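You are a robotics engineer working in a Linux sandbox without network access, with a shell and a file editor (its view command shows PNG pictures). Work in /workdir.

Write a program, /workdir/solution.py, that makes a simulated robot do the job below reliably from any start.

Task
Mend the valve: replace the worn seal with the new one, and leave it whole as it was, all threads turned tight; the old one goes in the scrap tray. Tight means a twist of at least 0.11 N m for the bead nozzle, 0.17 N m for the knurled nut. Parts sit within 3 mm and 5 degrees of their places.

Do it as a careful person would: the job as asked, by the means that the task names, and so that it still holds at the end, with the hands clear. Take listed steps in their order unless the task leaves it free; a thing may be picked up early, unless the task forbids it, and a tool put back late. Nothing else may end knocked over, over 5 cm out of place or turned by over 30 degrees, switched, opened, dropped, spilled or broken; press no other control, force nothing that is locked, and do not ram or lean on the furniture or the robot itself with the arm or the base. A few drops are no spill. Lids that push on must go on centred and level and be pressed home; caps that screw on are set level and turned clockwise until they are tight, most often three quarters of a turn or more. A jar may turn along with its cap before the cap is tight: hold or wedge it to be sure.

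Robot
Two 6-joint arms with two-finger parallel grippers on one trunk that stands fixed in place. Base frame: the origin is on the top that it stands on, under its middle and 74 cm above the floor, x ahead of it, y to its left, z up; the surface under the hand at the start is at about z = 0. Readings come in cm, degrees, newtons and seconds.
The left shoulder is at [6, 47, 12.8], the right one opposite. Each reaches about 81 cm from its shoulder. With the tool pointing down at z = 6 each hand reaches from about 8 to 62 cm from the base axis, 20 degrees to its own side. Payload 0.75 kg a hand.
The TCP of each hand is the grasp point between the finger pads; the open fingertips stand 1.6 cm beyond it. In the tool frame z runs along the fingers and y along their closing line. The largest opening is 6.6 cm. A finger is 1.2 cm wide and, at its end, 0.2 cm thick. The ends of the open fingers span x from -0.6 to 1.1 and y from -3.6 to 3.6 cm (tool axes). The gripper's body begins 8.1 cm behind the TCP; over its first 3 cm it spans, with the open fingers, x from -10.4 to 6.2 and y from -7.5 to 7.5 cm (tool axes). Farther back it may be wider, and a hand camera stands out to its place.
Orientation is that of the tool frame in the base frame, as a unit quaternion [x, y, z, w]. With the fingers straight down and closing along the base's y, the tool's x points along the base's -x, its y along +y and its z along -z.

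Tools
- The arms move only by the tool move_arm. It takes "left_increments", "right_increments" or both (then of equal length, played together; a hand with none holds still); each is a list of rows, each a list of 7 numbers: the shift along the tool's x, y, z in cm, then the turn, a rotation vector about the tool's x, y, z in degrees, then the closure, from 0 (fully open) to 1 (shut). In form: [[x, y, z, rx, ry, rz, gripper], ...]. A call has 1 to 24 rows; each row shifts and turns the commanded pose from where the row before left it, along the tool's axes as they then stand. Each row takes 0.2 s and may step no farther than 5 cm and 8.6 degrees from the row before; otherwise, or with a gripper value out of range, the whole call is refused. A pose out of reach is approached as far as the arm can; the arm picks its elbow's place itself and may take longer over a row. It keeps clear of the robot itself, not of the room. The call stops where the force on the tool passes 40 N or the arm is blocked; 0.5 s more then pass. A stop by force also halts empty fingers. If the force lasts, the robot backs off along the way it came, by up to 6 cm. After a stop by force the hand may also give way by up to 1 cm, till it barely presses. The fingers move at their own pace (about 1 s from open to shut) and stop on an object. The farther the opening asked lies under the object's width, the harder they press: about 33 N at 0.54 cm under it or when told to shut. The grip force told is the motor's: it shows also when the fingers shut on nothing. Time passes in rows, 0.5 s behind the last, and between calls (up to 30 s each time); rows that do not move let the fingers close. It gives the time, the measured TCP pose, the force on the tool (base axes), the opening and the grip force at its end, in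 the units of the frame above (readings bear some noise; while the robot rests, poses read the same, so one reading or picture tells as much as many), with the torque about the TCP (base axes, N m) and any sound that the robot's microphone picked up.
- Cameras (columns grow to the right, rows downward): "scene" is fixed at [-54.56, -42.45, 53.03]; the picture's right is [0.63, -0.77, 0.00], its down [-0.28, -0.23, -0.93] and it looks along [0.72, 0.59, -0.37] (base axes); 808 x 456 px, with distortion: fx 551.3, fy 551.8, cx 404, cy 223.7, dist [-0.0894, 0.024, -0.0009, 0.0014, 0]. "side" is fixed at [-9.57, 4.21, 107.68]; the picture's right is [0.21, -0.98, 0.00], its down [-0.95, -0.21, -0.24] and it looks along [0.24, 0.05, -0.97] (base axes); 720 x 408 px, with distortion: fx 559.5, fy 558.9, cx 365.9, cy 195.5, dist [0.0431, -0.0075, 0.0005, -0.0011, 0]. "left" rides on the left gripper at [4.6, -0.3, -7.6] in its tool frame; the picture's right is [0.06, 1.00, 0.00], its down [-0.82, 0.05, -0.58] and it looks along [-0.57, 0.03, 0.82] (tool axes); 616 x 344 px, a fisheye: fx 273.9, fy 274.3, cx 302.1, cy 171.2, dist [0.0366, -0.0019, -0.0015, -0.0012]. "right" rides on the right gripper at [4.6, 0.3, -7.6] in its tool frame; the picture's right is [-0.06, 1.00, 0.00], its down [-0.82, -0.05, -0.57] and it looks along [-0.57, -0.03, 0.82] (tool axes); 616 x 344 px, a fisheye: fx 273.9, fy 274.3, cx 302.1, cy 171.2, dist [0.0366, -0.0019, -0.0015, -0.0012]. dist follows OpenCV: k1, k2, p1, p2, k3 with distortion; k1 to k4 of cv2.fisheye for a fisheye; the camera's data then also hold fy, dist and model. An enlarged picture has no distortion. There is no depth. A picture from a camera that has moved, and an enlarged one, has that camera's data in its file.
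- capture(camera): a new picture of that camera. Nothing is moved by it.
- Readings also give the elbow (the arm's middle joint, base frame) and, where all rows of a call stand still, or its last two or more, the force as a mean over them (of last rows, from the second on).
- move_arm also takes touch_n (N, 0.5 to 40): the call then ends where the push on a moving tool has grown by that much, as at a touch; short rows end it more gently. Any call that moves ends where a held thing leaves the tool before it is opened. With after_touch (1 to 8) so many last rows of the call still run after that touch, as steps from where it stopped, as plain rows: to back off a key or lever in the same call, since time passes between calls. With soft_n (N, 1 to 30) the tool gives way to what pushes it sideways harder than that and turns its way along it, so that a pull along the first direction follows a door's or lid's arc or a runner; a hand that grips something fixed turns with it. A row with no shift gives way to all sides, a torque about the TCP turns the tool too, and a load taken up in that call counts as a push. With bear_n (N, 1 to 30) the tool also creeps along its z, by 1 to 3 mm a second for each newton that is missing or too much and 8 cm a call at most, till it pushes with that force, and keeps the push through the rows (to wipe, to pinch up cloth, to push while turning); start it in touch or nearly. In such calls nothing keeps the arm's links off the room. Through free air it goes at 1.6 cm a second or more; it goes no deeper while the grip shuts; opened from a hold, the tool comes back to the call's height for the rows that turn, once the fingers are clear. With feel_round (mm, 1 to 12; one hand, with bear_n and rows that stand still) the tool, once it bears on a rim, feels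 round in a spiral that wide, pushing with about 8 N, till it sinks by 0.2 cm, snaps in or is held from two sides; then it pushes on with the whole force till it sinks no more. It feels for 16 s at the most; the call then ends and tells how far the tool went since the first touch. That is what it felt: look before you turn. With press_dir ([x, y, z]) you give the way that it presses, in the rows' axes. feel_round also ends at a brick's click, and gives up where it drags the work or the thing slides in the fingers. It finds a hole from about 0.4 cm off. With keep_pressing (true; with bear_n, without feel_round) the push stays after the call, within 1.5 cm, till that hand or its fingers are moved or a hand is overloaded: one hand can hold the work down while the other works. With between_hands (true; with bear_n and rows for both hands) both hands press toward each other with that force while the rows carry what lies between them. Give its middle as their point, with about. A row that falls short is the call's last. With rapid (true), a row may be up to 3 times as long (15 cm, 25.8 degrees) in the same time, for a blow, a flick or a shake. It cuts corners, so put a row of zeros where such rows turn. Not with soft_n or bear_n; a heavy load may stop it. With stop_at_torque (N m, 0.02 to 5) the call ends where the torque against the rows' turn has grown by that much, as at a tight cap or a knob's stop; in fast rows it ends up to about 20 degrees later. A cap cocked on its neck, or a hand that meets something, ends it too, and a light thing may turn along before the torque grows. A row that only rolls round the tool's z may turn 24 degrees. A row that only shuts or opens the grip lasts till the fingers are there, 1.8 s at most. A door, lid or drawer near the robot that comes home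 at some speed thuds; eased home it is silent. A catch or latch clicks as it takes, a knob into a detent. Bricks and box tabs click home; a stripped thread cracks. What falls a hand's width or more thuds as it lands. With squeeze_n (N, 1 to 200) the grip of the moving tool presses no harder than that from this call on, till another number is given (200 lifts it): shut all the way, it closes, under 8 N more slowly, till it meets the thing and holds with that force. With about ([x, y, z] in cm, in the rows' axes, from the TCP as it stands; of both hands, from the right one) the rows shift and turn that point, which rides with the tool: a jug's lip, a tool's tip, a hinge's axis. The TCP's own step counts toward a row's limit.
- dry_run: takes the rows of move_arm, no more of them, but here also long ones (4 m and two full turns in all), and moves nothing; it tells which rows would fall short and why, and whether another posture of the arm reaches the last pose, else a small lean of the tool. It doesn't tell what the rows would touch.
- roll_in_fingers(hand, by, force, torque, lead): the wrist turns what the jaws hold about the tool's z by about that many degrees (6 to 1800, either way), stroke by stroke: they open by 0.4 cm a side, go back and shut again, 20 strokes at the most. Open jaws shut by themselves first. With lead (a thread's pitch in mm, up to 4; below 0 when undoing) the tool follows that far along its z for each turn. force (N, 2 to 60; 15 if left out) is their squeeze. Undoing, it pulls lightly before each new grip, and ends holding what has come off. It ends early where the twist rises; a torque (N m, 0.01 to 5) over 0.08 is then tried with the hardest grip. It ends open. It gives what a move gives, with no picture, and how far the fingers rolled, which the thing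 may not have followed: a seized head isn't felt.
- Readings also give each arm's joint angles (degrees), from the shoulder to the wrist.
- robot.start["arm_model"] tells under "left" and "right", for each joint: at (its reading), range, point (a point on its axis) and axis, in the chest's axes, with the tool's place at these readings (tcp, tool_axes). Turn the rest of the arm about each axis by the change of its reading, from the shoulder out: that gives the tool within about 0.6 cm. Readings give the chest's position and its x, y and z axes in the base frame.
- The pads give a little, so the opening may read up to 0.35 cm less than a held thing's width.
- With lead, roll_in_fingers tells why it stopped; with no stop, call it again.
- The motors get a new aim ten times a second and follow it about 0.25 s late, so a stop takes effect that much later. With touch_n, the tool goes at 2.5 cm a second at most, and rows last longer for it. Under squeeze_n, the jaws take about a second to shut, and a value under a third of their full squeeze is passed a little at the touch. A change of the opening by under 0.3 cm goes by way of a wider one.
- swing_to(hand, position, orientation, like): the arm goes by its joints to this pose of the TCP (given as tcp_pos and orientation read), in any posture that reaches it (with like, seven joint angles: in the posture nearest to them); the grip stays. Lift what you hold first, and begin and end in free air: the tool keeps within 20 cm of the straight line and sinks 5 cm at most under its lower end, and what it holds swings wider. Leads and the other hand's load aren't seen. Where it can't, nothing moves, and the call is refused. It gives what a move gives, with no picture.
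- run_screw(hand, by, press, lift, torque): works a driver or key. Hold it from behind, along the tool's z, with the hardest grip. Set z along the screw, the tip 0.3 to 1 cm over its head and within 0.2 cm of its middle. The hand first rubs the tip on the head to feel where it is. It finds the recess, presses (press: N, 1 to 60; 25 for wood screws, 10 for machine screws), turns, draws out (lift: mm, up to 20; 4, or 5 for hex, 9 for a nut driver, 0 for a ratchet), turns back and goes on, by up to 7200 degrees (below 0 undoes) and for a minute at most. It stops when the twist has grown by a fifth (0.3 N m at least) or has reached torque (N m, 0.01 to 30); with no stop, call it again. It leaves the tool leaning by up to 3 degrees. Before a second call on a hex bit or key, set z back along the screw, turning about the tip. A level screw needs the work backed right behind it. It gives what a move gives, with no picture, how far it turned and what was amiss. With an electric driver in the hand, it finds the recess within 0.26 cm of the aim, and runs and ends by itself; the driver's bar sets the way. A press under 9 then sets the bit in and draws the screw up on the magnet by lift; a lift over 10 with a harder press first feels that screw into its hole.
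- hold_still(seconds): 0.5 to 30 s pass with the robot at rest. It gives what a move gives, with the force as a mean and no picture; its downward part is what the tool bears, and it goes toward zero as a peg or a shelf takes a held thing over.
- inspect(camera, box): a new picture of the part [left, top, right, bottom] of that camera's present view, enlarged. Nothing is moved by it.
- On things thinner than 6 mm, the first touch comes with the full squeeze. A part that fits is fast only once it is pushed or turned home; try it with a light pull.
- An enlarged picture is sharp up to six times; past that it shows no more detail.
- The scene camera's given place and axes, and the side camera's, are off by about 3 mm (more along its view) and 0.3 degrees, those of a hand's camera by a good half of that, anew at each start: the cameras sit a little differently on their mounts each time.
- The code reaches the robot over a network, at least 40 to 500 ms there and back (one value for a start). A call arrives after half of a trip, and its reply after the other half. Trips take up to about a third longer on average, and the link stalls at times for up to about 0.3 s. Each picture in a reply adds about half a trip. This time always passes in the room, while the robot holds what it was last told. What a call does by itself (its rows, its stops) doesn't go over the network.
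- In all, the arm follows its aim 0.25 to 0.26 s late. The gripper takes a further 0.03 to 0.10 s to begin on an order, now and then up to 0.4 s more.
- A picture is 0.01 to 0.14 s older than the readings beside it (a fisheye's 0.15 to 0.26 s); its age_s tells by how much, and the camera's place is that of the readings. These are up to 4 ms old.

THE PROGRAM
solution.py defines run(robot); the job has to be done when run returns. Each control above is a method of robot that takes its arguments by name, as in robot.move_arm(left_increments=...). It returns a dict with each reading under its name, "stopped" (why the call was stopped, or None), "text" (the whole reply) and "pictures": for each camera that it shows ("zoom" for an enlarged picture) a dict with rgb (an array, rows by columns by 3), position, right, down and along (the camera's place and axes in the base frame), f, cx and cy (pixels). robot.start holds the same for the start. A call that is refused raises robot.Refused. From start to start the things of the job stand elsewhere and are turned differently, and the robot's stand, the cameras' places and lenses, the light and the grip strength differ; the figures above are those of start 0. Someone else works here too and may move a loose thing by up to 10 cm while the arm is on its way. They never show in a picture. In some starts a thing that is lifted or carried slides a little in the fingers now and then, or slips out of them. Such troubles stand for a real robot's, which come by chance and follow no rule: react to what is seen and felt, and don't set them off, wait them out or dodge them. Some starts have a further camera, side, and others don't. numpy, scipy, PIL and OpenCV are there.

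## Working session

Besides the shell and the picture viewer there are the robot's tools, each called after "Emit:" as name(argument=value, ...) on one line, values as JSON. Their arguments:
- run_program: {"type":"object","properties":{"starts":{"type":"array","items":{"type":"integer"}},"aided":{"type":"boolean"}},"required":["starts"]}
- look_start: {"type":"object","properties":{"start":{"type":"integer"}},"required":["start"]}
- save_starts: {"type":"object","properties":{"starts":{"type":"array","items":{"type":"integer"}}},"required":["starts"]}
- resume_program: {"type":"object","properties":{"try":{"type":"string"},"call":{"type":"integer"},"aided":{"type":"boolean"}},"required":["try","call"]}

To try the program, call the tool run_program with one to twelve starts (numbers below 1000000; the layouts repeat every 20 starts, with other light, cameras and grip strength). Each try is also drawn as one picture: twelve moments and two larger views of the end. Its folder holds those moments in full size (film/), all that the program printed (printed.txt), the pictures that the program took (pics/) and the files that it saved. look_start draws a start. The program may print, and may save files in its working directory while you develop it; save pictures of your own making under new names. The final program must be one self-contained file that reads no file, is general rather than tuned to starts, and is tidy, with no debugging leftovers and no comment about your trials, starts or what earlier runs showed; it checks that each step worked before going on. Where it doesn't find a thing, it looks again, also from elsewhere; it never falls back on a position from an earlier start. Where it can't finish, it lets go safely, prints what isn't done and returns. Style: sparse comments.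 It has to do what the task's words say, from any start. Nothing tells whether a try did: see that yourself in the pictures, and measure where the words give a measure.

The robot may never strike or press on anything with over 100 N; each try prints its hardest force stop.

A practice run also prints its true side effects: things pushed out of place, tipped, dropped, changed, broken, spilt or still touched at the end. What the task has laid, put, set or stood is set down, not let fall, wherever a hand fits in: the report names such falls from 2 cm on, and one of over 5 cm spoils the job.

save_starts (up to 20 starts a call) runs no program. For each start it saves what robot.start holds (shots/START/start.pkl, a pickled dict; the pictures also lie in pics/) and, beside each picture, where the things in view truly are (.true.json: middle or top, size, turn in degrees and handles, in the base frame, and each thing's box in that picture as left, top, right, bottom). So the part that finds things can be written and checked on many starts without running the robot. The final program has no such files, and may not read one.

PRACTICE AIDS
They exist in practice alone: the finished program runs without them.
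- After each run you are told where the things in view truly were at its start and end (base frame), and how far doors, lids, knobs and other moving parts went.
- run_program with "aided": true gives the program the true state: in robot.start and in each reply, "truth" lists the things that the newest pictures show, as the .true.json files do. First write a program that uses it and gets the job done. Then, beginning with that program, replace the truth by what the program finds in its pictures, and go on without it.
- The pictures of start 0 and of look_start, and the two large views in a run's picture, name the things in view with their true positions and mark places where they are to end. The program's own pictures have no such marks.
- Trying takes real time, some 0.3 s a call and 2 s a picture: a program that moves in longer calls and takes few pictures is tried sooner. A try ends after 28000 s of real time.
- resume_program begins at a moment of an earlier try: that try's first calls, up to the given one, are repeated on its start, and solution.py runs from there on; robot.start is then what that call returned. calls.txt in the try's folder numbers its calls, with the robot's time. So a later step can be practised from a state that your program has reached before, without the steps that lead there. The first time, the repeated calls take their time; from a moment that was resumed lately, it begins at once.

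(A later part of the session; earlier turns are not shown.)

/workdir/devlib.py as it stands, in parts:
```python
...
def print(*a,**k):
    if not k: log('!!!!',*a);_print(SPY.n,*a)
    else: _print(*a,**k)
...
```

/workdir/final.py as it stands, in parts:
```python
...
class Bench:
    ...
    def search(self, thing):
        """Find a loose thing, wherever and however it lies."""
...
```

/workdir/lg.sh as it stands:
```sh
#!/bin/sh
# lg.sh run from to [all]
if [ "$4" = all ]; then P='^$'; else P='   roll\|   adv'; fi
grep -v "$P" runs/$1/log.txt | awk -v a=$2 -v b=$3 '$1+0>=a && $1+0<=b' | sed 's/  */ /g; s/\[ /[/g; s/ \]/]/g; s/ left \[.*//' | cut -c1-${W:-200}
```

Emit:
run_program(starts=[0,2,4,6,8,12,11,14,17,19], aided=true)

```text
start 0: the program ran to its end; ended at 1588 s after 994 calls; force stops 0; side effects: none; picture: runs/029_start0/film.png
truly, at the start (base frame, cm): seal middle [17.2, -24.7, 1.0], turned -110.0 degrees; valve housing middle [15.2, 0.0, 8.6], turned -90.0 degrees; nozzle plate middle [16.0, 0.0, 11.6], turned -90.0 degrees; bead nozzle middle [16.0, 0.0, 14.5], turned -90.0 degrees; knurled nut middle [16.0, 4.6, 13.0], turned -90.0 degrees; knurled nut middle [16.0, -4.6, 13.0], turned -90.0 degrees; scrap tray top [7.5, 33.0, 0.4], turned -90.0 degrees; leaflet middle [45.8, 0.5, 13.3], turned -100.0 degrees; scrap tray middle [7.5, 33.0, 1.3], turned -90.0 degrees
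truly, at the end (base frame, cm): seal middle [16.0, 0.0, 8.0], turned -110.0 degrees; valve housing middle [15.1, -0.1, 8.6], turned -90.0 degrees; nozzle plate middle [15.9, -0.1, 11.5], turned -90.0 degrees; bead nozzle middle [15.9, -0.1, 14.5], turned -90.0 degrees; knurled nut middle [16.0, 4.6, 13.0], turned -72.0 degrees; knurled nut middle [16.0, -4.6, 13.0], turned -79.0 degrees; worn seal middle [7.6, 30.8, 1.4], turned -82.0 degrees; scrap tray top [7.5, 33.0, 0.4], turned -90.0 degrees; scrap tray middle [7.5, 33.0, 1.3], turned -90.0 degrees
715 Trouble: the knurled nut is not on its stud.
994 done, real 2283

start 2: the program ran to its end; ended at 1567 s after 943 calls; force stops 0; side effects: none; picture: runs/029_start2/film.png
truly, at the start (base frame, cm): seal middle [16.6, -5.9, 1.0], turned 158.0 degrees; valve housing middle [25.2, 0.0, 8.6], turned -90.0 degrees; nozzle plate middle [26.0, 0.0, 11.6], turned -90.0 degrees; bead nozzle middle [26.0, 0.0, 14.5], turned -90.0 degrees; knurled nut middle [26.0, 4.6, 13.0], turned -90.0 degrees; knurled nut middle [26.0, -4.6, 13.0], turned -90.0 degrees; scrap tray top [17.5, 33.0, 0.4], turned -90.0 degrees; leaflet middle [51.2, 3.7, 13.3], turned -74.0 degrees; scrap tray middle [17.5, 33.0, 1.3], turned -90.0 degrees
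truly, at the end (base frame, cm): seal middle [26.0, 0.0, 8.0], turned 99.0 degrees; valve housing middle [25.2, 0.0, 8.6], turned -90.0 degrees; nozzle plate middle [26.0, -0.1, 11.5], turned -90.0 degrees; bead nozzle middle [26.0, -0.1, 14.5], turned -90.0 degrees; knurled nut middle [26.0, 4.6, 13.0], turned -127.0 degrees; knurled nut middle [26.0, -4.6, 13.0], turned -108.0 degrees; worn seal middle [17.7, 32.8, 1.4], turned -77.0 degrees; scrap tray top [17.5, 33.0, 0.4], turned -90.0 degrees; scrap tray middle [17.5, 33.0, 1.3], turned -90.0 degrees
943 done, real 2149

start 4: the program ran to its end; ended at 1704 s after 1043 calls; force stops 0; side effects: none; picture: runs/029_start4/film.png
truly, at the start (base frame, cm): seal middle [32.2, -15.2, 1.0], turned 131.0 degrees; valve housing middle [25.2, 5.0, 8.6], turned -90.0 degrees; nozzle plate middle [26.0, 5.0, 11.6], turned -90.0 degrees; bead nozzle middle [26.0, 5.0, 14.5], turned -90.0 degrees; knurled nut middle [26.0, 9.6, 13.0], turned -90.0 degrees; knurled nut middle [26.0, 0.4, 13.0], turned -90.0 degrees; scrap tray top [17.5, 38.0, 0.4], turned -90.0 degrees; scrap tray middle [17.5, 38.0, 1.3], turned -90.0 degrees; leaflet middle [55.5, -2.3, 13.3], turned -78.0 degrees
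truly, at the end (base frame, cm): seal middle [26.0, 5.0, 8.0], turned 130.0 degrees; valve housing middle [25.3, 5.0, 8.6], turned -90.0 degrees; nozzle plate middle [26.0, 5.0, 11.5], turned -90.0 degrees; bead nozzle middle [26.0, 5.0, 14.5], turned -90.0 degrees; knurled nut middle [26.0, 9.6, 13.0], turned -152.0 degrees; knurled nut middle [26.0, 0.4, 13.0], turned -133.0 degrees; worn seal middle [18.6, 36.9, 1.4], turned -17.0 degrees; scrap tray top [17.6, 38.0, 0.4], turned -90.0 degrees; scrap tray middle [17.6, 38.0, 1.3], turned -90.0 degrees
103 Trouble: the knurled nut slipped out of the fingers.
302 Trouble: something lies under the valve housing.
542 Trouble: the needle seat is not where it was.
1043 done, real 2389

start 6: the program ran to its end; ended at 2025 s after 1077 calls; force stops 0; side effects: none; picture: runs/029_start6/film.png
truly, at the start (base frame, cm): seal middle [17.8, 7.3, 1.0], turned 51.0 degrees; valve housing middle [30.2, 5.0, 8.6], turned -90.0 degrees; nozzle plate middle [31.0, 5.0, 11.6], turned -90.0 degrees; bead nozzle middle [31.0, 5.0, 14.5], turned -90.0 degrees; knurled nut middle [31.0, 9.6, 13.0], turned -90.0 degrees; knurled nut middle [31.0, 0.4, 13.0], turned -90.0 degrees; scrap tray top [22.5, 38.0, 0.4], turned -90.0 degrees; leaflet middle [52.3, 16.4, 13.3], turned -96.0 degrees; scrap tray middle [22.5, 38.0, 1.3], turned -90.0 degrees
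truly, at the end (base frame, cm): seal middle [31.0, 5.0, 8.0], turned 51.0 degrees; valve housing middle [30.1, 5.1, 8.6], turned -90.0 degrees; nozzle plate middle [30.9, 5.1, 11.5], turned -90.0 degrees; bead nozzle middle [30.9, 5.1, 14.5], turned -90.0 degrees; knurled nut middle [31.0, 9.6, 13.0], turned -150.0 degrees; knurled nut middle [31.0, 0.4, 13.0], turned 152.0 degrees; worn seal middle [22.6, 38.0, 1.4], turned -75.0 degrees; scrap tray top [22.5, 38.0, 0.4], turned -90.0 degrees; scrap tray middle [22.5, 38.0, 1.3], turned -90.0 degrees; leaflet middle [52.3, 16.4, 13.3], turned -96.0 degrees
839 Trouble: the knurled nut is not on its stud.
902 Trouble: the knurled nut is not on its stud.
927 Trouble: the knurled nut is not on its stud.
1077 done, real 2610

start 8: the program ran to its end; ended at 1698 s after 1091 calls; force stops 0; side effects: av seal old is still touched; picture: runs/029_start8/film.png
truly, at the start (base frame, cm): seal middle [32.9, -1.3, 1.0], turned 82.0 degrees; valve housing middle [25.2, 5.0, 8.6], turned -90.0 degrees; nozzle plate middle [26.0, 5.0, 11.6], turned -90.0 degrees; bead nozzle middle [26.0, 5.0, 14.5], turned -90.0 degrees; knurled nut middle [26.0, 9.6, 13.0], turned -90.0 degrees; knurled nut middle [26.0, 0.4, 13.0], turned -90.0 degrees; scrap tray top [17.5, 38.0, 0.4], turned -90.0 degrees; scrap tray middle [17.5, 38.0, 1.3], turned -90.0 degrees; leaflet middle [51.7, 9.2, 13.3], turned -101.0 degrees
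truly, at the end (base frame, cm): seal middle [26.0, 5.0, 8.0], turned -26.0 degrees; valve housing middle [25.1, 5.1, 8.6], turned -90.0 degrees; nozzle plate middle [26.0, 5.1, 11.5], turned -90.0 degrees; bead nozzle middle [26.0, 5.1, 14.5], turned -90.0 degrees; knurled nut middle [26.0, 9.6, 13.0], turned -136.0 degrees; knurled nut middle [26.0, 0.4, 13.0], turned -139.0 degrees; worn seal middle [18.3, 15.3, 15.5], turned -149.0 degrees; scrap tray top [17.5, 38.0, 0.4], turned -90.0 degrees; scrap tray middle [17.5, 38.0, 1.3], turned -90.0 degrees; leaflet middle [51.7, 9.2, 13.3], turned -101.0 degrees
424 Trouble: the valve housing is not where it was.
1049 Trouble: something lies under the worn seal.
1052 Trouble: the left arm fell short.
1054 Trouble: the left arm fell short.
1056 Trouble: the left arm fell short.
1057 Trouble: the left arm fell short.
1059 Trouble: the left arm fell short.
1061 Trouble: the left arm fell short.
1063 Trouble: the left arm fell short.
1064 Trouble: the left arm fell short.
1066 Trouble: the left arm fell short.
1068 Trouble: the left arm fell short.
1070 Trouble: the left arm fell short.
1071 Trouble: the left arm fell short.
1073 Trouble: the left arm fell short.
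1075 Trouble: the left arm fell short.
1077 Trouble: the left arm fell short.
1078 Trouble: the left arm fell short.
1080 Trouble: the left arm fell short.
1082 Trouble: the left arm fell short.
1084 Trouble: the left arm fell short.
1085 Trouble: the left arm fell short.
1087 Trouble: the left arm fell short.
1089 Trouble: the left arm fell short.
1091 Trouble: the left arm fell short.
1091 step 16 Trouble('gave up: scrap the worn seal') real 2447

start 12: the program ran to its end; ended at 1683 s after 1086 calls; force stops 0; side effects: none; picture: runs/029_start12/film.png
truly, at the start (base frame, cm): seal middle [30.8, -28.7, 1.0], turned -166.0 degrees; valve housing middle [35.2, -10.0, 8.6], turned -90.0 degrees; nozzle plate middle [36.0, -10.0, 11.6], turned -90.0 degrees; bead nozzle middle [36.0, -10.0, 14.5], turned -90.0 degrees; knurled nut middle [36.0, -5.4, 13.0], turned -90.0 degrees; knurled nut middle [36.0, -14.6, 13.0], turned -90.0 degrees; scrap tray top [27.5, 23.0, 0.4], turned -90.0 degrees; scrap tray middle [27.5, 23.0, 1.3], turned -90.0 degrees; leaflet middle [63.7, -13.3, 13.3], turned -81.0 degrees
truly, at the end (base frame, cm): seal middle [36.0, -10.0, 8.0], turned -166.0 degrees; valve housing middle [35.2, -10.1, 8.6], turned -90.0 degrees; nozzle plate middle [36.0, -10.1, 11.5], turned -90.0 degrees; bead nozzle middle [36.0, -10.1, 14.5], turned -90.0 degrees; knurled nut middle [36.0, -5.4, 13.0], turned -172.0 degrees; knurled nut middle [36.0, -14.6, 13.0], turned -150.0 degrees; worn seal middle [27.7, 22.9, 1.4], turned -106.0 degrees; scrap tray top [27.5, 23.0, 0.4], turned -90.0 degrees; scrap tray middle [27.5, 23.0, 1.3], turned -90.0 degrees
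482 Trouble: the needle seat slipped out of the fingers.
501 Trouble: the needle seat is not where it was.
812 Trouble: the knurled nut is not where it was.
958 Trouble: the knurled nut is not on its stud.
1086 done, real 2476

start 11: the program ran to its end; ended at 1418 s after 908 calls; force stops 0; side effects: none; picture: runs/029_start11/film.png
truly, at the start (base frame, cm): seal middle [24.7, -16.5, 1.0], turned -149.0 degrees; valve housing middle [25.2, 0.0, 8.6], turned -90.0 degrees; nozzle plate middle [26.0, 0.0, 11.6], turned -90.0 degrees; bead nozzle middle [26.0, 0.0, 14.5], turned -90.0 degrees; knurled nut middle [26.0, 4.6, 13.0], turned -90.0 degrees; knurled nut middle [26.0, -4.6, 13.0], turned -90.0 degrees; scrap tray top [17.5, 33.0, 0.4], turned -90.0 degrees; leaflet middle [51.1, -12.5, 13.3], turned -92.0 degrees; scrap tray middle [17.5, 33.0, 1.3], turned -90.0 degrees
truly, at the end (base frame, cm): seal middle [26.0, 0.0, 8.0], turned -180.0 degrees; valve housing middle [25.3, 0.1, 8.6], turned -90.0 degrees; nozzle plate middle [26.0, 0.0, 11.5], turned -90.0 degrees; bead nozzle middle [26.0, 0.0, 14.5], turned -90.0 degrees; knurled nut middle [26.0, 4.6, 13.0], turned -120.0 degrees; knurled nut middle [26.0, -4.6, 13.0], turned -117.0 degrees; worn seal middle [17.6, 33.0, 1.4], turned -90.0 degrees; scrap tray top [17.5, 33.0, 0.4], turned -90.0 degrees; scrap tray middle [17.5, 33.0, 1.3], turned -90.0 degrees
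908 done, real 1960

start 14: the program ran to its end; ended at 1337 s after 930 calls; force stops 0; side effects: none; picture: runs/029_start14/film.png
truly, at the start (base frame, cm): seal middle [14.7, -18.6, 1.0], turned -119.0 degrees; valve housing middle [20.2, -5.0, 8.6], turned -90.0 degrees; nozzle plate middle [21.0, -5.0, 11.6], turned -90.0 degrees; bead nozzle middle [21.0, -5.0, 14.5], turned -90.0 degrees; knurled nut middle [21.0, -0.4, 13.0], turned -90.0 degrees; knurled nut middle [21.0, -9.6, 13.0], turned -90.0 degrees; scrap tray top [12.5, 28.0, 0.4], turned -90.0 degrees; leaflet middle [44.1, -7.9, 13.3], turned -109.0 degrees; scrap tray middle [12.5, 28.0, 1.3], turned -90.0 degrees
truly, at the end (base frame, cm): valve housing middle [20.2, -5.1, 8.6], turned -90.0 degrees; nozzle plate middle [21.1, -5.1, 11.5], turned -90.0 degrees; bead nozzle middle [21.1, -5.1, 14.5], turned -90.0 degrees; knurled nut middle [21.0, -0.4, 13.0], turned -104.0 degrees; knurled nut middle [21.0, -9.6, 13.0], turned -124.0 degrees; worn seal middle [12.6, 28.0, 1.4], turned -46.0 degrees; scrap tray top [12.5, 28.0, 0.4], turned -90.0 degrees; scrap tray middle [12.5, 28.0, 1.3], turned -90.0 degrees; leaflet middle [44.1, -7.9, 13.3], turned -109.0 degrees
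275 Trouble: the valve housing slipped out of the fingers.
930 done, real 1931

start 17: the program ran to its end; ended at 1578 s after 939 calls; force stops 0; side effects: none; picture: runs/029_start17/film.png
truly, at the start (base frame, cm): seal middle [19.0, -17.8, 1.0], turned -67.0 degrees; valve housing middle [30.2, -10.0, 8.6], turned -90.0 degrees; nozzle plate middle [31.0, -10.0, 11.6], turned -90.0 degrees; bead nozzle middle [31.0, -10.0, 14.5], turned -90.0 degrees; knurled nut middle [31.0, -5.4, 13.0], turned -90.0 degrees; knurled nut middle [31.0, -14.6, 13.0], turned -90.0 degrees; scrap tray top [22.5, 23.0, 0.4], turned -90.0 degrees; scrap tray middle [22.5, 23.0, 1.3], turned -90.0 degrees; leaflet middle [61.0, -19.0, 13.3], turned -88.0 degrees
truly, at the end (base frame, cm): valve housing middle [30.2, -9.9, 8.6], turned -90.0 degrees; nozzle plate middle [31.0, -9.9, 11.5], turned -90.0 degrees; bead nozzle middle [31.0, -9.9, 14.5], turned -90.0 degrees; knurled nut middle [31.0, -5.4, 13.0], turned -91.0 degrees; knurled nut middle [31.0, -14.6, 13.0], turned -107.0 degrees; worn seal middle [22.6, 22.8, 1.4], turned -91.0 degrees; scrap tray top [22.5, 23.0, 0.4], turned -90.0 degrees; scrap tray middle [22.5, 23.0, 1.3], turned -90.0 degrees
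361 Trouble: the new seal is not where it was.
939 done, real 2106

start 19: the program ran to its end; ended at 1396 s after 941 calls; force stops 0; side effects: none; picture: runs/029_start19/film.png
truly, at the start (base frame, cm): seal middle [11.8, -9.8, 1.0], turned -106.0 degrees; valve housing middle [25.2, -5.0, 8.6], turned -90.0 degrees; nozzle plate middle [26.0, -5.0, 11.6], turned -90.0 degrees; bead nozzle middle [26.0, -5.0, 14.5], turned -90.0 degrees; knurled nut middle [26.0, -0.4, 13.0], turned -90.0 degrees; knurled nut middle [26.0, -9.6, 13.0], turned -90.0 degrees; scrap tray top [17.5, 28.0, 0.4], turned -90.0 degrees; leaflet middle [49.5, -4.8, 13.3], turned -98.0 degrees; scrap tray middle [17.5, 28.0, 1.3], turned -90.0 degrees
truly, at the end (base frame, cm): seal middle [26.0, -5.0, 8.0], turned -106.0 degrees; valve housing middle [25.3, -5.0, 8.6], turned -90.0 degrees; nozzle plate middle [26.0, -5.0, 11.5], turned -90.0 degrees; bead nozzle middle [26.0, -5.0, 14.5], turned -90.0 degrees; knurled nut middle [26.0, -0.4, 13.0], turned -102.0 degrees; knurled nut middle [26.0, -9.6, 13.0], turned -125.0 degrees; worn seal middle [17.6, 28.0, 1.4], turned -90.0 degrees; scrap tray top [17.5, 28.0, 0.4], turned -90.0 degrees; scrap tray middle [17.5, 28.0, 1.3], turned -90.0 degrees
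604 Trouble: the knurled nut is not where it was.
941 done, real 1976
```

```bash
cd /workdir; W=230 ./lg.sh 029_start8 1005 1056 all | tail -48; tail -5 runs/029_start8/calls.txt | cut -c1-300; ls runs/029_start8 | head -8
```

```text
1031 1576.0 >> put 
1033 1579.0 travel left p[-7.42 32.78 6.65] t[0.3 -0.] y-90.0 miss [0.15 -0.11 0.04 -0.26 -0.28 0.01] calls 2
1035 1580.2 measure worn seal True [0.68, 0.68] slid [0.16 0.07 -0.24 0.31 -4.64 0.] g [0.26 0.07 2.41] slant -4.6 p[-7.27 33. 4.26] t[-0.1 4.9] y-89.9 TRUE [([-7.3, 33.0, 5.1], -30.0, 0)]
1036 1583.0 adv p[-7.34 33.06 3.34] t[-0.1 2.5] y-89.9 load [0.7 0.] F [0.4, -0.1, 1.6] Mz 0.01 w 1.85 32.9
1037 1584.1 adv p[-7.29 33.03 2.48] t[0. 1.2] y-89.9 load [1.2 0.05] F [0.6, 0.5, 2.1] Mz 0.03 w 1.85 32.7
1038 1585.2 TEXT left hand out of reach, approached as far as the arm can: row 2 (row 2: the arm would meet the robot's body; short by 0.3 cm and 0.0 degrees)
1038 1585.2 adv p[-7.39 33.02 1.77] t[-0. 1.] y-90.2 load [0.8 0.04] F [-0.2, 0.7, 1.7] Mz 0.01 w 1.85 33.4
1039 1586.1 TEXT left hand out of reach, approached as far as the arm can: row 1 (row 1: the arm would meet the robot's body; short by 0.5 cm and 0.0 degrees)
1039 1586.1 adv p[-7.4 33.03 1.75] t[-0. 1.] y-90.2 load [1.6 0.02] F [0.4, 0.6, 2.5] Mz 0.02 w 1.85 32.7
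1040 1587.0 TEXT left hand out of reach, approached as far as the arm can: row 1 (row 1: the arm would meet the robot's body; short by 0.4 cm and 0.0 degrees)
1040 1587.0 adv p[-7.41 33.04 1.74] t[-0. 1.] y-90.2 load [-0.1 -0.01] F [0.6, -0.9, 0.8] Mz -0.02 w 1.85 32.7
1041 1587.9 TEXT left hand out of reach, approached as far as the arm can: row 1 (row 1: the arm would meet the robot's body; short by 0.5 cm and 0.0 degrees)
1041 1587.9 adv p[-7.41 33.04 1.73] t[-0. 1.] y-90.2 load [0.8 0.05] F [0.9, 0.8, 1.7] Mz 0.0 w 1.85 33.3
1042 1588.8 TEXT left hand out of reach, approached as far as the arm can: row 1 (row 1: the arm would meet the robot's body; short by 0.4 cm and 0.0 degrees)
1042 1588.8 adv p[-7.42 33.05 1.72] t[-0. 1.] y-90.2 load [0.4 -0.01] F [0.2, -0.2, 1.3] Mz 0.02 w 1.85 33.2
1043 1589.7 TEXT left hand out of reach, approached as far as the arm can: row 1 (row 1: the arm would meet the robot's body; short by 0.4 cm and 0.0 degrees)
1043 1589.7 adv p[-7.42 33.05 1.7] t[-0. 1.] y-90.3 load [1.4 0.02] F [0.9, 0.2, 2.3] Mz 0.0 w 1.85 32.4
1044 1590.6 TEXT left hand out of reach, approached as far as the arm can: row 1 (row 1: the arm would meet the robot's body; short by 0.4 cm and 0.0 degrees)
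1044 1590.6 adv p[-7.43 33.06 1.69] t[-0. 1.] y-90.3 load [0.7 -0.03] F [-0.1, 0.1, 1.6] Mz 0.04 w 1.85 32.6
1045 1591.5 TEXT left hand out of reach, approached as far as the arm can: row 1 (row 1: the arm would meet the robot's body; short by 0.4 cm and 0.0 degrees)
1045 1591.5 adv p[-7.44 33.06 1.68] t[-0. 1.] y-90.3 load [0.7 0.03] F [-0.5, 0.5, 1.6] Mz 0.01 w 1.85 33.1
1046 1592.4 TEXT left hand out of reach, approached as far as the arm can: row 1 (row 1: the arm would meet the robot's body; short by 0.4 cm and 0.0 degrees)
1046 1592.4 adv p[-7.45 33.07 1.67] t[-0. 1.] y-90.3 load [0.4 0.04] F [-0.4, 0.3, 1.3] Mz 0.02 w 1.85 32.7
1047 1593.3 TEXT left hand out of reach, approached as far as the arm can: row 1 (row 1: the arm would meet the robot's body; short by 0.4 cm and 0.0 degrees)
1047 1593.3 adv p[-7.45 33.07 1.66] t[-0. 1.] y-90.3 load [-0.6 0.] F [-0.3, 0.2, 0.3] Mz 0.01 w 1.85 33.4
1048 1594.2 TEXT left hand out of reach, approached as far as the arm can: row 1 (row 1: the arm would meet the robot's body; short by 0.3 cm and 0.0 degrees)
1048 1594.2 adv p[-7.46 33.08 1.66] t[-0. 1.] y-90.3 load [0.1 -0.] F [-0.7, 0.0, 1.0] Mz 0.02 w 1.85 33.2
1049 1595.1 TEXT left hand out of reach, approached as far as the arm can: row 1 (row 1: the arm would meet the robot's body; short by 0.3 cm and 0.0 degrees)
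1049 1595.1 adv p[-7.47 33.08 1.65] t[0.1 0.9] y-90.2 load [0.4 -0.01] F [-0.1, 0.0, 1.3] Mz 0.01 w 1.85 32.7
1049 1595.1 lower False p[-7.47 33.08 1.65] t[0.1 0.9] y-90.2 load [0.4 -0.01] F [-0.1, 0.0, 1.3] Mz 0.01 w 1.85 32.7
1049 1595.1 !!!! Trouble: something lies under the worn seal.
1049 1595.1 >> recover
1050 1596.4 adv p[-6.49 32.57 2.94] t[-0.6 0.6] y-89.7 load [-3.6 -0.14] F [0.4, -0.2, -2.3] Mz 0.02 w 1.85 32.8
1051 1597.3 adv p[-6.54 32.74 3.87] t[-0.6 0.4] y-89.7 load [-4.4 -0.13] F [0.8, -0.1, -3.1] Mz 0.0 w 1.85 33.5
1051 1597.3 lift True p[-6.54 32.74 3.87] t[-0.6 0.4] y-89.7 load [-4.4 -0.13] F [0.8, -0.1, -3.1] Mz 0.0 w 1.85 33.5
1051 1597.3 >> put 
1052 1601.1 !!!! Trouble: the left arm fell short.
1052 1601.1 >> recover
1053 1602.4 adv p[-7.92 9.71 16.52] t[-1.4 4.] y-118.6 load [-0.8 0.01] F [-0.6, 0.2, -2.0] Mz -0.02 w 1.85 33.0
1053 1602.4 lift True p[-7.92 9.71 16.52] t[-1.4 4.] y-118.6 load [-0.8 0.01] F [-0.6, 0.2, -2.0] Mz -0.02 w 1.85 33.0
1053 1602.4 >> put 
1054 1605.3 !!!! Trouble: the left arm fell short.
1054 1605.3 >> recover
1055 1606.6 adv p[-7.99 9.67 16.99] t[-1.5 4.6] y-118.9 load [-3.3 -0.17] F [-0.6, 3.2, -2.0] Mz -0.01 w 1.85 33.0
1055 1606.6 lift True p[-7.99 9.67 16.99] t[-1.5 4.6] y-118.9 load [-3.3 -0.17] F [-0.6, 3.2, -2.0] Mz -0.01 w 1.85 33.0
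1055 1606.6 >> put 
1056 1609.7 !!!! Trouble: the left arm fell short.
1056 1609.7 >> search worn seal
1087 1689.4 s move_arm
1088 1690.8 s move_arm
1089 1693.8 s move_arm
1090 1695.1 s move_arm
1091 1698.0 s move_arm
calls.txt
ck00_call0.pkl
ck01_call20.pkl
ck02_call28.pkl
ck03_call99.pkl
ck04_call167.pkl
ck05_call210.pkl
ck06_call250.pkl
```

```bash
cd /workdir; W=200 ./lg.sh 029_start0 690 722 all | tail -30; echo; W=200 ./lg.sh 029_start6 815 845 all | tail -28
```

```text
 693 1104.0 roll p[-0.07 4.55 14.17] t[0.2 -0.1] y-137.6 Mz 0.02 F [-1.3, 4.1, -0.2] w 2.43 12.4
 694 1105.9 roll p[0.08 4.58 14.16] t[-0. -0.2] y-42.2 Mz -0.01 F [0.3, 0.2, -0.3] w 3.68 0.1
 695 1108.8 roll p[-0.09 4.53 14.15] t[0.3 -0.2] y-137.8 Mz 0.02 F [-0.3, 1.3, 3.1] w 2.42 12.4
 696 1110.6 roll p[0.09 4.56 14.17] t[0.1 -0.2] y-42.3 Mz 0.0 F [0.1, 1.3, 0.5] w 3.7 0.0
 697 1113.5 roll p[-0.09 4.54 14.15] t[0.2 -0.2] y-137.7 Mz 0.02 F [-2.4, 2.2, -0.4] w 2.42 12.9
 698 1115.4 roll p[0.11 4.56 14.16] t[0.1 -0.1] y-42.4 Mz 0.03 F [0.3, -0.8, 0.2] w 3.74 0.0
 699 1118.1 roll p[-0.06 4.53 14.13] t[0.2 -0.2] y-137.4 Mz -0.04 F [-0.6, 2.0, 2.3] w 2.43 12.5
 700 1120.9 roll p[0. 4.48 14.15] t[0. -0.1] y-42.2 Mz -0.01 F [0.2, 0.8, -0.1] w 3.73 0.0
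 701 1123.6 roll p[-0.1 4.5 14.12] t[0.2 -0.2] y-137.6 Mz 0.02 F [-0.9, 1.1, -0.9] w 2.39 12.6
 702 1125.5 roll p[0.15 4.51 14.15] t[0.1 -0.1] y-42.4 Mz 0.03 F [-0.4, 2.3, -0.9] w 3.72 0.2
 705 1130.0 roll p[0.07 4.68 14.14] t[0.1 -0.] y-137.2 Mz 0.02 F [2.1, -8.9, -5.1] w 2.4 16.4
 706 1131.9 roll p[-0.13 4.8 14.33] t[-0. -0.2] y-42.5 Mz 0.03 F [1.7, -5.3, 1.1] w 3.66 0.1
 707 1134.7 roll p[0.25 4.85 14.26] t[-0.2 -0.] y-137.2 Mz 0.05 F [3.1, -6.5, -0.5] w 2.38 15.3
 708 1136.6 roll p[-0.13 4.82 14.29] t[-0. -0.2] y-42.4 Mz -0.01 F [0.9, -4.6, 0.6] w 3.68 0.0
 709 1139.3 roll p[0.21 4.83 14.29] t[-0.2 0.1] y-136.8 Mz 0.1 F [2.8, -5.9, -1.3] w 2.39 16.3
 710 1141.4 roll p[-0.14 4.88 14.33] t[-0.1 -0.1] y-42.3 Mz 0.01 F [0.2, -3.1, -0.4] w 3.67 0.1
 711 1144.1 roll p[0.26 4.85 14.33] t[-0.2 0.1] y-136.8 Mz 0.06 F [3.4, -7.3, -0.4] w 2.4 12.5
 712 1146.0 roll p[-0.29 4.91 14.36] t[-0. -0.2] y-42.5 Mz -0.01 F [0.2, -2.6, -0.2] w 3.69 0.0
 713 1149.2 roll p[0.55 5.13 14.35] t[-0.3 -0.4] y-136.8 Mz 0.09 F [3.5, -1.4, 0.9] w 2.2 15.5
 714 1151.1 roll p[-0.32 4.88 14.37] t[0. -0.1] y-42.6 Mz 0.0 F [0.5, -2.7, 0.0] w 3.7 0.1
 715 1154.3 roll p[0.9 5.46 14.35] t[-0.5 -0.9] y-136.3 Mz 0.04 F [3.8, 2.0, -0.5] w 1.81 14.4
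 715 1154.3 !!!! Trouble: the knurled nut is not on its stud.
 715 1154.3 >> recover
 716 1155.4 grip None p[-0.05 5.09 14.44] t[-0.1 -0.3] y-137.9 load [-2. -0.01] F [-0.1, -0.7, 0.4] Mz 0.01 w 3.22 0.0
 717 1156.8 adv p[-0.03 4.82 16.32] t[0. -0.4] y-137.9 load [-2.6 -0.11] F [0.2, 1.3, -2.2] Mz 0.01 w 3.22 0.0
 718 1157.9 adv p[-0.05 4.92 18.07] t[0.1 -0.6] y-138.0 load [-2.5 -0.15] F [-0.1, -0.4, -2.1] Mz 0.02 w 3.22 0.0
 719 1159.0 adv p[-0.07 5. 20.05] t[0.1 -0.6] y-138.0 load [-2.6 -0.13] F [0.5, -1.4, -2.2] Mz -0.02 w 3.22 0.1
 719 1159.0 lift True p[-0.07 5. 20.05] t[0.1 -0.6] y-138.0 load [-2.6 -0.13] F [0.5, -1.4, -2.2] Mz -0.02 w 3.22 0.1
 719 1159.0 >> screw_on knurled nut
 721 1162.2 travel left p[0. 4.6 19.] t[-0. 0.] y-90.0 miss [0.01 -0.01 0.27 -0.08 -0.15 0.29] calls 2

 819 1498.4 roll p[-0.04 -4.68 14.03] t[0.4 -0.6] y-137.1 Mz 0.01 F [0.9, 0.7, 0.6] w 2.41 12.0
 820 1500.6 roll p[-0.05 -4.7 14.04] t[0.4 -0.5] y-42.2 Mz 0.0 F [-1.6, 2.0, 0.5] w 3.71 0.0
 821 1503.7 roll p[-0.05 -4.68 13.97] t[0.2 -0.6] y-137.2 Mz 0.03 F [-1.2, 3.3, -0.9] w 2.42 16.0
 822 1506.2 roll p[-0.09 -4.63 14.07] t[0.3 -0.7] y-42.3 Mz 0.0 F [-2.2, 4.0, -1.3] w 3.73 0.0
 823 1509.1 roll p[0.01 -4.63 14.06] t[0.3 -0.6] y-137.2 Mz 0.02 F [2.4, -5.4, 2.2] w 2.44 12.1
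 824 1511.7 roll p[-0.03 -4.6 14.08] t[0.5 -0.6] y-42.2 Mz 0.05 F [-1.7, 2.6, -0.5] w 3.75 0.0
 825 1514.5 roll p[0.12 -4.47 14.12] t[0.5 -0.6] y-136.4 Mz 0.15 F [0.5, 2.5, 1.4] w 2.43 13.3
 826 1516.6 roll p[0.03 -4.58 14.11] t[0.3 -0.6] y-42.2 Mz 0.0 F [0.0, 1.2, -0.5] w 3.71 0.0
 829 1522.3 roll p[0.36 -4.25 14.21] t[-0.4 -0.3] y-137.1 Mz 0.02 F [4.7, -3.8, -0.3] w 2.36 14.8
 830 1524.6 roll p[-0.22 -4.6 14.43] t[-0.2 -0.] y-42.6 Mz -0.02 F [-0.3, 1.9, -1.4] w 3.72 0.0
 831 1527.9 roll p[0.46 -4.17 14.44] t[-0.2 -0.1] y-137.1 Mz 0.02 F [1.5, -1.5, 0.0] w 2.27 13.7
 832 1530.5 roll p[-0.19 -4.57 14.48] t[-0.1 0.2] y-42.6 Mz 0.0 F [0.8, 0.1, -0.7] w 3.71 0.1
 833 1533.4 roll p[0.01 -4.59 14.54] t[-0.4 0.4] y-136.8 Mz 0.18 F [2.4, -4.2, -0.4] w 2.42 13.6
 834 1536.0 roll p[-0. -4.5 14.53] t[-0.4 0.2] y-42.6 Mz 0.01 F [1.9, -3.7, 1.9] w 3.68 0.0
 835 1539.6 roll p[0.58 -4.02 14.42] t[-0.5 -0.1] y-136.6 Mz 0.07 F [0.9, 1.7, 0.8] w 2.16 15.8
 836 1541.8 roll p[-0.29 -4.65 14.59] t[-0.3 0.4] y-42.8 Mz 0.02 F [0.8, -3.0, 0.9] w 3.76 0.0
 837 1544.5 roll p[0.07 -4.5 14.65] t[-0.6 0.5] y-137.0 Mz 0.06 F [2.9, -3.9, 0.2] w 2.44 13.0
 838 1547.0 roll p[-0.08 -4.55 14.67] t[-0.3 0.5] y-42.6 Mz 0.02 F [3.4, -6.0, 1.6] w 3.68 0.0
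 839 1550.5 roll p[0.74 -3.88 14.69] t[-0.7 -0.1] y-136.5 Mz 0.12 F [3.5, -1.1, 2.2] w 1.9 14.1
 839 1550.5 !!!! Trouble: the knurled nut is not on its stud.
 839 1550.5 >> recover
 840 1552.3 grip None p[0.78 -3.89 14.68] t[-0.8 -0.3] y-136.5 load [-0.1 -0.07] F [2.8, -4.4, 1.8] Mz 0.04 w 3.2 0.1
 841 1553.8 adv p[-0.12 -4.52 16.79] t[-0.4 0.3] y-138.1 load [-4.1 0.01] F [-3.6, 6.5, -2.3] Mz 0.01 w 3.2 0.0
 842 1555.3 adv p[0.24 -4.36 18.73] t[-0.4 0.2] y-138.0 load [-4.4 -0.09] F [-4.5, 7.4, -2.6] Mz -0.02 w 3.2 0.1
 843 1556.7 adv p[0.54 -4.15 20.31] t[-0.2 0.3] y-137.5 load [-4. -0.06] F [-4.0, 6.1, -2.2] Mz -0.03 w 3.2 0.1
 843 1556.7 lift True p[0.54 -4.15 20.31] t[-0.2 0.3] y-137.5 load [-4. -0.06] F [-4.0, 6.1, -2.2] Mz -0.03 w 3.2 0.1
 843 1556.7 >> screw_on knurled nut
 844 1559.1 travel left p[0. -4.6 19.] t[-0. 0.] y-90.0 miss [-0.08 -0.06 0.2 0.83 0.34 -0.46] calls 1
```

```bash
cd /workdir; grep -c "TEXT" runs/029_*/log.txt | tr '\n' ' '; grep -h TEXT runs/029_*/log.txt runs/026_*/log.txt | grep -v "meet the robot's body" | cut -c1-170 | head -20; cat > t21.py <<'E'
import re,glob,numpy as np
for f in sorted(glob.glob('runs/029_*/log.txt')):
    on=False
    for l in open(f):
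        if '>> screw_down' in l: on=True;R=[];continue
        if on and ('>> tighten' in l or '!!!!' in l):
            on=False;R=np.array(R);d=np.hypot(R[:,0],abs(R[:,1])-4.6)
            print(f[9:16],len(R),'max early d %.2f tw %.2f..%.2f'%((d[:20].max(),R[:20,2].min(),R[:20,2].max())),'|',' '.join('%.2f/%.2f'%(a,b) for a,b in list(zip(d,R[:,2]))[20 if len(R)>20 else 0:]))
        if on and 'roll' in l:
            m=re.search(r'p\[(.*?)\].*Mz (\S+) F.* w (\S+) (\S+)',l);p=np.array(m[1].split(),float)
            if float(m[4])>5: R.append([p[0],p[1],float(m[2]),float(m[3])])
E
python3 t21.py
```

```text
runs/029_start0/log.txt:0 runs/029_start11/log.txt:0 runs/029_start12/log.txt:0 runs/029_start14/log.txt:0 runs/029_start17/log.txt:0 runs/029_start19/log.txt:0 runs/029_start2/log.txt:0 runs/029_start4/log.txt:0 runs/029_start6/log.txt:0 runs/029_start8/log.txt:12 start0/ 24 max early d 0.35 tw -0.04..0.08 | 0.31/0.10 0.36/0.06 0.76/0.09 1.24/0.04
start0/ 12 max early d 0.77 tw 0.04..0.17 | 0.03/0.12 0.77/0.04 0.23/0.04 0.04/0.09 0.76/0.10 0.10/0.09 0.04/0.11 0.01/0.14 0.05/0.11 0.06/0.12 0.09/0.17 0.02/0.17
start0/ 24 max early d 0.25 tw -0.02..0.16 | 0.25/0.00 0.16/0.04 0.19/0.14 0.19/0.17
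start11 24 max early d 0.22 tw -0.02..0.08 | 0.04/0.07 0.06/0.01 0.23/0.12 0.28/0.14
start11 27 max early d 0.14 tw -0.01..0.06 | 0.06/0.05 0.09/0.02 0.05/0.07 0.22/0.12 0.13/0.09 0.12/0.13 0.14/0.19
start12 25 max early d 0.09 tw -0.01..0.05 | 0.08/0.06 0.02/0.00 0.04/0.02 0.07/0.13 0.06/0.12
start12 24 max early d 0.21 tw -0.05..0.06 | 0.12/0.02 0.12/0.04 0.21/0.22 1.01/0.06
start12 1 max early d 0.06 tw 0.18..0.18 | 0.06/0.18
start14 24 max early d 0.33 tw -0.02..0.05 | 0.14/-0.01 0.22/0.02 0.10/0.19 0.16/0.18
start14 25 max early d 0.30 tw -0.02..0.07 | 0.16/0.01 0.11/0.02 0.10/0.08 0.10/0.13 0.29/0.18
start17 26 max early d 0.15 tw -0.01..0.08 | 0.12/0.03 0.14/0.05 0.11/0.17 0.11/0.10 0.17/0.12 0.12/0.14
start17 24 max early d 0.14 tw -0.02..0.07 | 0.11/0.01 0.12/0.03 0.07/0.20 0.10/0.16
start19 24 max early d 0.20 tw -0.01..0.04 | 0.21/0.03 0.14/0.05 0.32/0.14 0.22/0.14
start19 24 max early d 0.26 tw -0.01..0.10 | 0.08/0.02 0.04/0.02 0.06/0.19 0.07/0.16
start2/ 24 max early d 0.18 tw -0.02..0.06 | 0.19/0.00 0.13/0.01 0.26/0.18 0.33/0.16
start2/ 24 max early d 0.35 tw -0.01..0.06 | 0.33/0.00 0.28/0.08 0.21/0.24 0.56/0.22
start4/ 24 max early d 0.13 tw 0.00..0.06 | 0.06/0.00 0.01/0.06 0.02/0.21 0.07/0.19
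start4/ 32 max early d 0.17 tw 0.00..0.06 | 0.13/0.00 0.10/0.01 0.39/0.07 0.27/0.14 0.19/0.10 0.25/0.06 0.14/0.06 0.15/0.10 0.21/0.08 0.25/0.07 0.19/0.13 0.19/0.13
start6/ 24 max early d 0.18 tw -0.03..0.06 | 0.18/0.02 0.16/0.04 0.34/0.14 0.45/0.18
start6/ 30 max early d 0.18 tw 0.00..0.06 | 0.09/0.01 0.09/0.03 0.03/0.02 0.18/0.15 0.50/0.02 0.63/0.02 0.01/0.18 0.82/0.07 0.12/0.06 1.03/0.12
start6/ 21 max early d 0.77 tw 0.02..0.16 | 1.05/0.11
start6/ 2 max early d 0.45 tw 0.07..0.12 | 0.07/0.12 0.45/0.07
start6/ 20 max early d 0.76 tw 0.03..0.18 | 0.71/0.09 0.26/0.14 0.76/0.06 0.76/0.03 0.64/0.07 0.63/0.07 0.19/0.18 0.12/0.14 0.16/0.13 0.14/0.11 0.03/0.12 0.07/0.11 0.47/0.05 0.53/0.07 0.70/0.09 0.18/0.10 0.62/0.08 0.64/0.09 0.27/0.17 0.16/0.17
start8/ 40 max early d 0.09 tw 0.00..0.09 | 0.08/0.00 0.05/0.05 0.26/0.17 0.49/0.10 0.00/0.09 0.21/0.11 0.01/0.04 0.28/0.14 0.37/0.10 0.04/0.12 0.18/0.13 0.03/0.09 0.17/0.09 0.23/0.12 0.40/0.08 0.28/0.14 0.01/0.08 0.28/0.08 0.11/0.10 0.31/0.05
start8/ 26 max early d 0.30 tw -0.02..0.07 | 0.08/0.02 0.04/0.04 0.18/0.15 0.79/0.10 0.23/0.16 0.22/0.15
```

```bash
cd /workdir; W=190 ./lg.sh 029_start4 290 303 all | tail -12; for s in "4 542" "8 424" "12 501" "12 812" "17 361" "19 604"; do set -- $s; echo "-- $s"; W=220 ./lg.sh 029_start$1 $(($2-1)) $(($2+16)) | grep "spot\|hints" | head -4; done
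```

```text
 295 557.4 adv p[-0.15 0.15 15.41] t[0.6 -0.7] y0.1 load [-10.8 -0.01] F [-0.3, 0.5, -6.4] Mz 0.01 w 3.95 32.5
 295 557.4 lift True p[-0.15 0.15 15.41] t[0.6 -0.7] y0.1 load [-10.8 -0.01] F [-0.3, 0.5, -6.4] Mz 0.01 w 3.95 32.5
 295 557.4 >> put 
 297 564.4 travel left p[-3. 25.27 6.29] t[-0.1 0.3] y-89.8 miss [-0.24 -0.06 0.56 0.05 -0.03 -0.62] calls 2
 299 565.7 measure valve housing True [0.78, 0.78] slid [0. 0.02 0.27 -0.13 -0.28 -0.06] g [0.24 0.02 2.56] slant -0.0 p[-3.22 25.44 4.23] t[-0.3 0.4] y-0.6 TRUE [([-4.1, 25.4, 5.8], -1.0, 0
 300 569.1 adv p[-3.08 25.36 3.28] t[-0.3 0.4] y-0.5 load [0.2 -0.01] F [-0.1, -0.3, -1.6] Mz -0.01 w 3.95 32.8
 301 570.6 adv p[-2.99 25.38 2.52] t[-0.4 0.2] y0.1 load [14.7 0.25] F [-1.9, 1.9, 12.9] Mz 0.01 w 3.95 33.0
 302 571.7 adv p[-2.85 24.84 1.94] t[-0.9 1.1] y0.2 load [22.2 0.41] F [-2.9, -1.4, 20.4] Mz 0.03 w 3.95 33.4
 302 571.7 lower False p[-2.85 24.84 1.94] t[-0.9 1.1] y0.2 load [22.2 0.41] F [-2.9, -1.4, 20.4] Mz 0.03 w 3.95 33.4
 302 571.7 !!!! Trouble: something lies under the valve housing.
 302 571.7 >> recover
 303 573.2 adv p[-3.31 25.53 3.02] t[0.3 -0.2] y0.2 load [-26. -0.63] F [-0.7, 0.1, -5.6] Mz 0.0 w 3.95 33.4
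-- 4 542
 542 903.0 spot needle seat False [0.06] exp [2.98 14.95 -0.11] TRUE [([-0.4, 20.5, 1.2], 29.0, 0)]
 550 914.5 hints needle seat [array([-0.4 , 20.45, 0.])]
 553 918.7 spot needle seat True [0.76, 0.65, 0.76, 'sh0.70'] p[-0.28 20.42 -0.21] t[-0. 0.] y-60.1 tilt 0 exp [-0.4 20.45 0.] TRUE [([-0.4, 20.5, 1.2], 29.0, 0)]
-- 8 424
 424 680.3 spot valve housing False [0.12] exp [-11.91 -12. 0.05] TRUE [([-17.0, -17.9, 1.6], -3.0, 0)]
 431 689.1 hints valve housing [array([-16.46, -18.5 , 0.]), array([-16.46, -18.5 , 0.])]
 435 696.0 spot valve housing False [0.78, 'sh0.05'] exp [-16.46 -18.5 0.] TRUE [([-17.0, -17.9, 1.6], -3.0, 0)]
 438 699.9 spot valve housing False [0.0] exp [-16.46 -18.5 0.] TRUE [([-17.0, -17.9, 1.6], -3.0, 0)]
-- 12 501
 501 774.2 spot needle seat False [0.01] exp [1.18 -14.2 0.69] TRUE []
 508 786.3 hints needle seat [array([-9.93, -13.39, 0.])]
 511 790.9 spot needle seat True [0.46, 0.72, 0.54, 'sh0.76'] p[-8.77 -12.39 0.78] t[57.3 -2.2] y177.8 tilt 90 exp [-9.93 -13.39 0.] TRUE [([-9.8, -12.6, 1.0], -2.0, 90)]
 515 812.7 spot needle seat True [0.72, 'sh0.67'] p[-8.89 -12.38 0.83] t[57.3 -1.1] y178.9 tilt 90 exp [-8.77 -12.39 0.78] TRUE [([-9.8, -12.6, 1.0], -2.0, 90)]
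-- 12 812
 812 1267.2 spot knurled nut False [0.53, 'sh0.27'] exp [-10.37 -8.95 -0.03] TRUE [([0.0, 4.6, 13.0], -82.0, 0), ([-10.1, -9.1, 1.2], -48.0, 55)]
 819 1276.4 hints knurled nut [array([-10.2 , -8.65, 0.]), array([-11.48, 43. , 0.])]
 822 1280.8 spot knurled nut True [0.49, 0.8, 0.39, 'sh0.43'] p[-10.49 -8.13 0.66] t[17.4 -44.2] y-68.5 tilt 56 exp [-10.2 -8.65 0.] TRUE [([0.0, 4.6, 13.0], -82.0, 0), ([-10.1, -9.1, 1.2], -48.0, 55)]
 827 1291.9 spot knurled nut True [0.66, 'sh0.77'] p[-10.62 -8.05 0.46] t[17.5 -44.2] y-68.4 tilt 56 exp [-10.49 -8.13 0.66] TRUE [([0.0, 4.6, 13.0], -82.0, 0), ([-10.1, -9.1, 1.2], -48.0, 55)]
-- 17 361
 361 653.6 spot new seal False [0.04] exp [-12.03 -7.73 -0.2] TRUE [([-10.9, -14.5, 1.0], 18.0, 0)]
 368 663.2 hints new seal [array([-11.05, -14.49, 0.])]
 371 667.5 spot new seal True [0.77, 0.65, 0.55, 'sh0.98'] p[-10.97 -14.41 -0.17] t[-0. -0.] y-0.0 tilt 0 exp [-11.05 -14.49 0.] TRUE [([-10.9, -14.5, 1.0], 18.0, 0)]
 376 677.6 spot new seal True [0.78, 'sh0.98'] p[-10.9 -14.45 -0.28] t[-0. 0.] y-0.0 tilt 0 exp [-10.97 -14.41 -0.17] TRUE [([-10.9, -14.5, 1.0], 18.0, 0)]
-- 19 604
 604 873.8 spot knurled nut False [0.0] exp [-1.26 -16.52 -0.06] TRUE [([4.6, -18.3, 1.0], 28.0, 0), ([-7.2, -13.6, 1.0], 8.0, 0)]
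 611 884.0 hints knurled nut [array([4.69, -18.2 , 0.]), array([35.1 , -10.81, 0.]), array([-4.12, 41.17, 0.]), array([-0.34, -4.5 , 0.97])]
 614 888.9 spot knurled nut True [0.77, 0.52, 0.42, 'sh0.76'] p[4.58 -18.21 -0.13] t[-0. -0.] y120.0 tilt 0 exp [4.69 -18.2 0.] TRUE [([4.6, -18.3, 1.0], 28.0, 0), ([-7.2, -13.6, 1.0], 8.0, 0)]
 619 899.9 spot knurled nut True [0.73, 'sh0.80'] p[4.56 -18.24 -0.09] t[-0. -0.] y120.0 tilt 0 exp [4.58 -18.21 -0.13] TRUE [([4.6, -18.3, 1.0], 28.0, 0), ([-7.2, -13.6, 1.0], 8.0, 0)]
```

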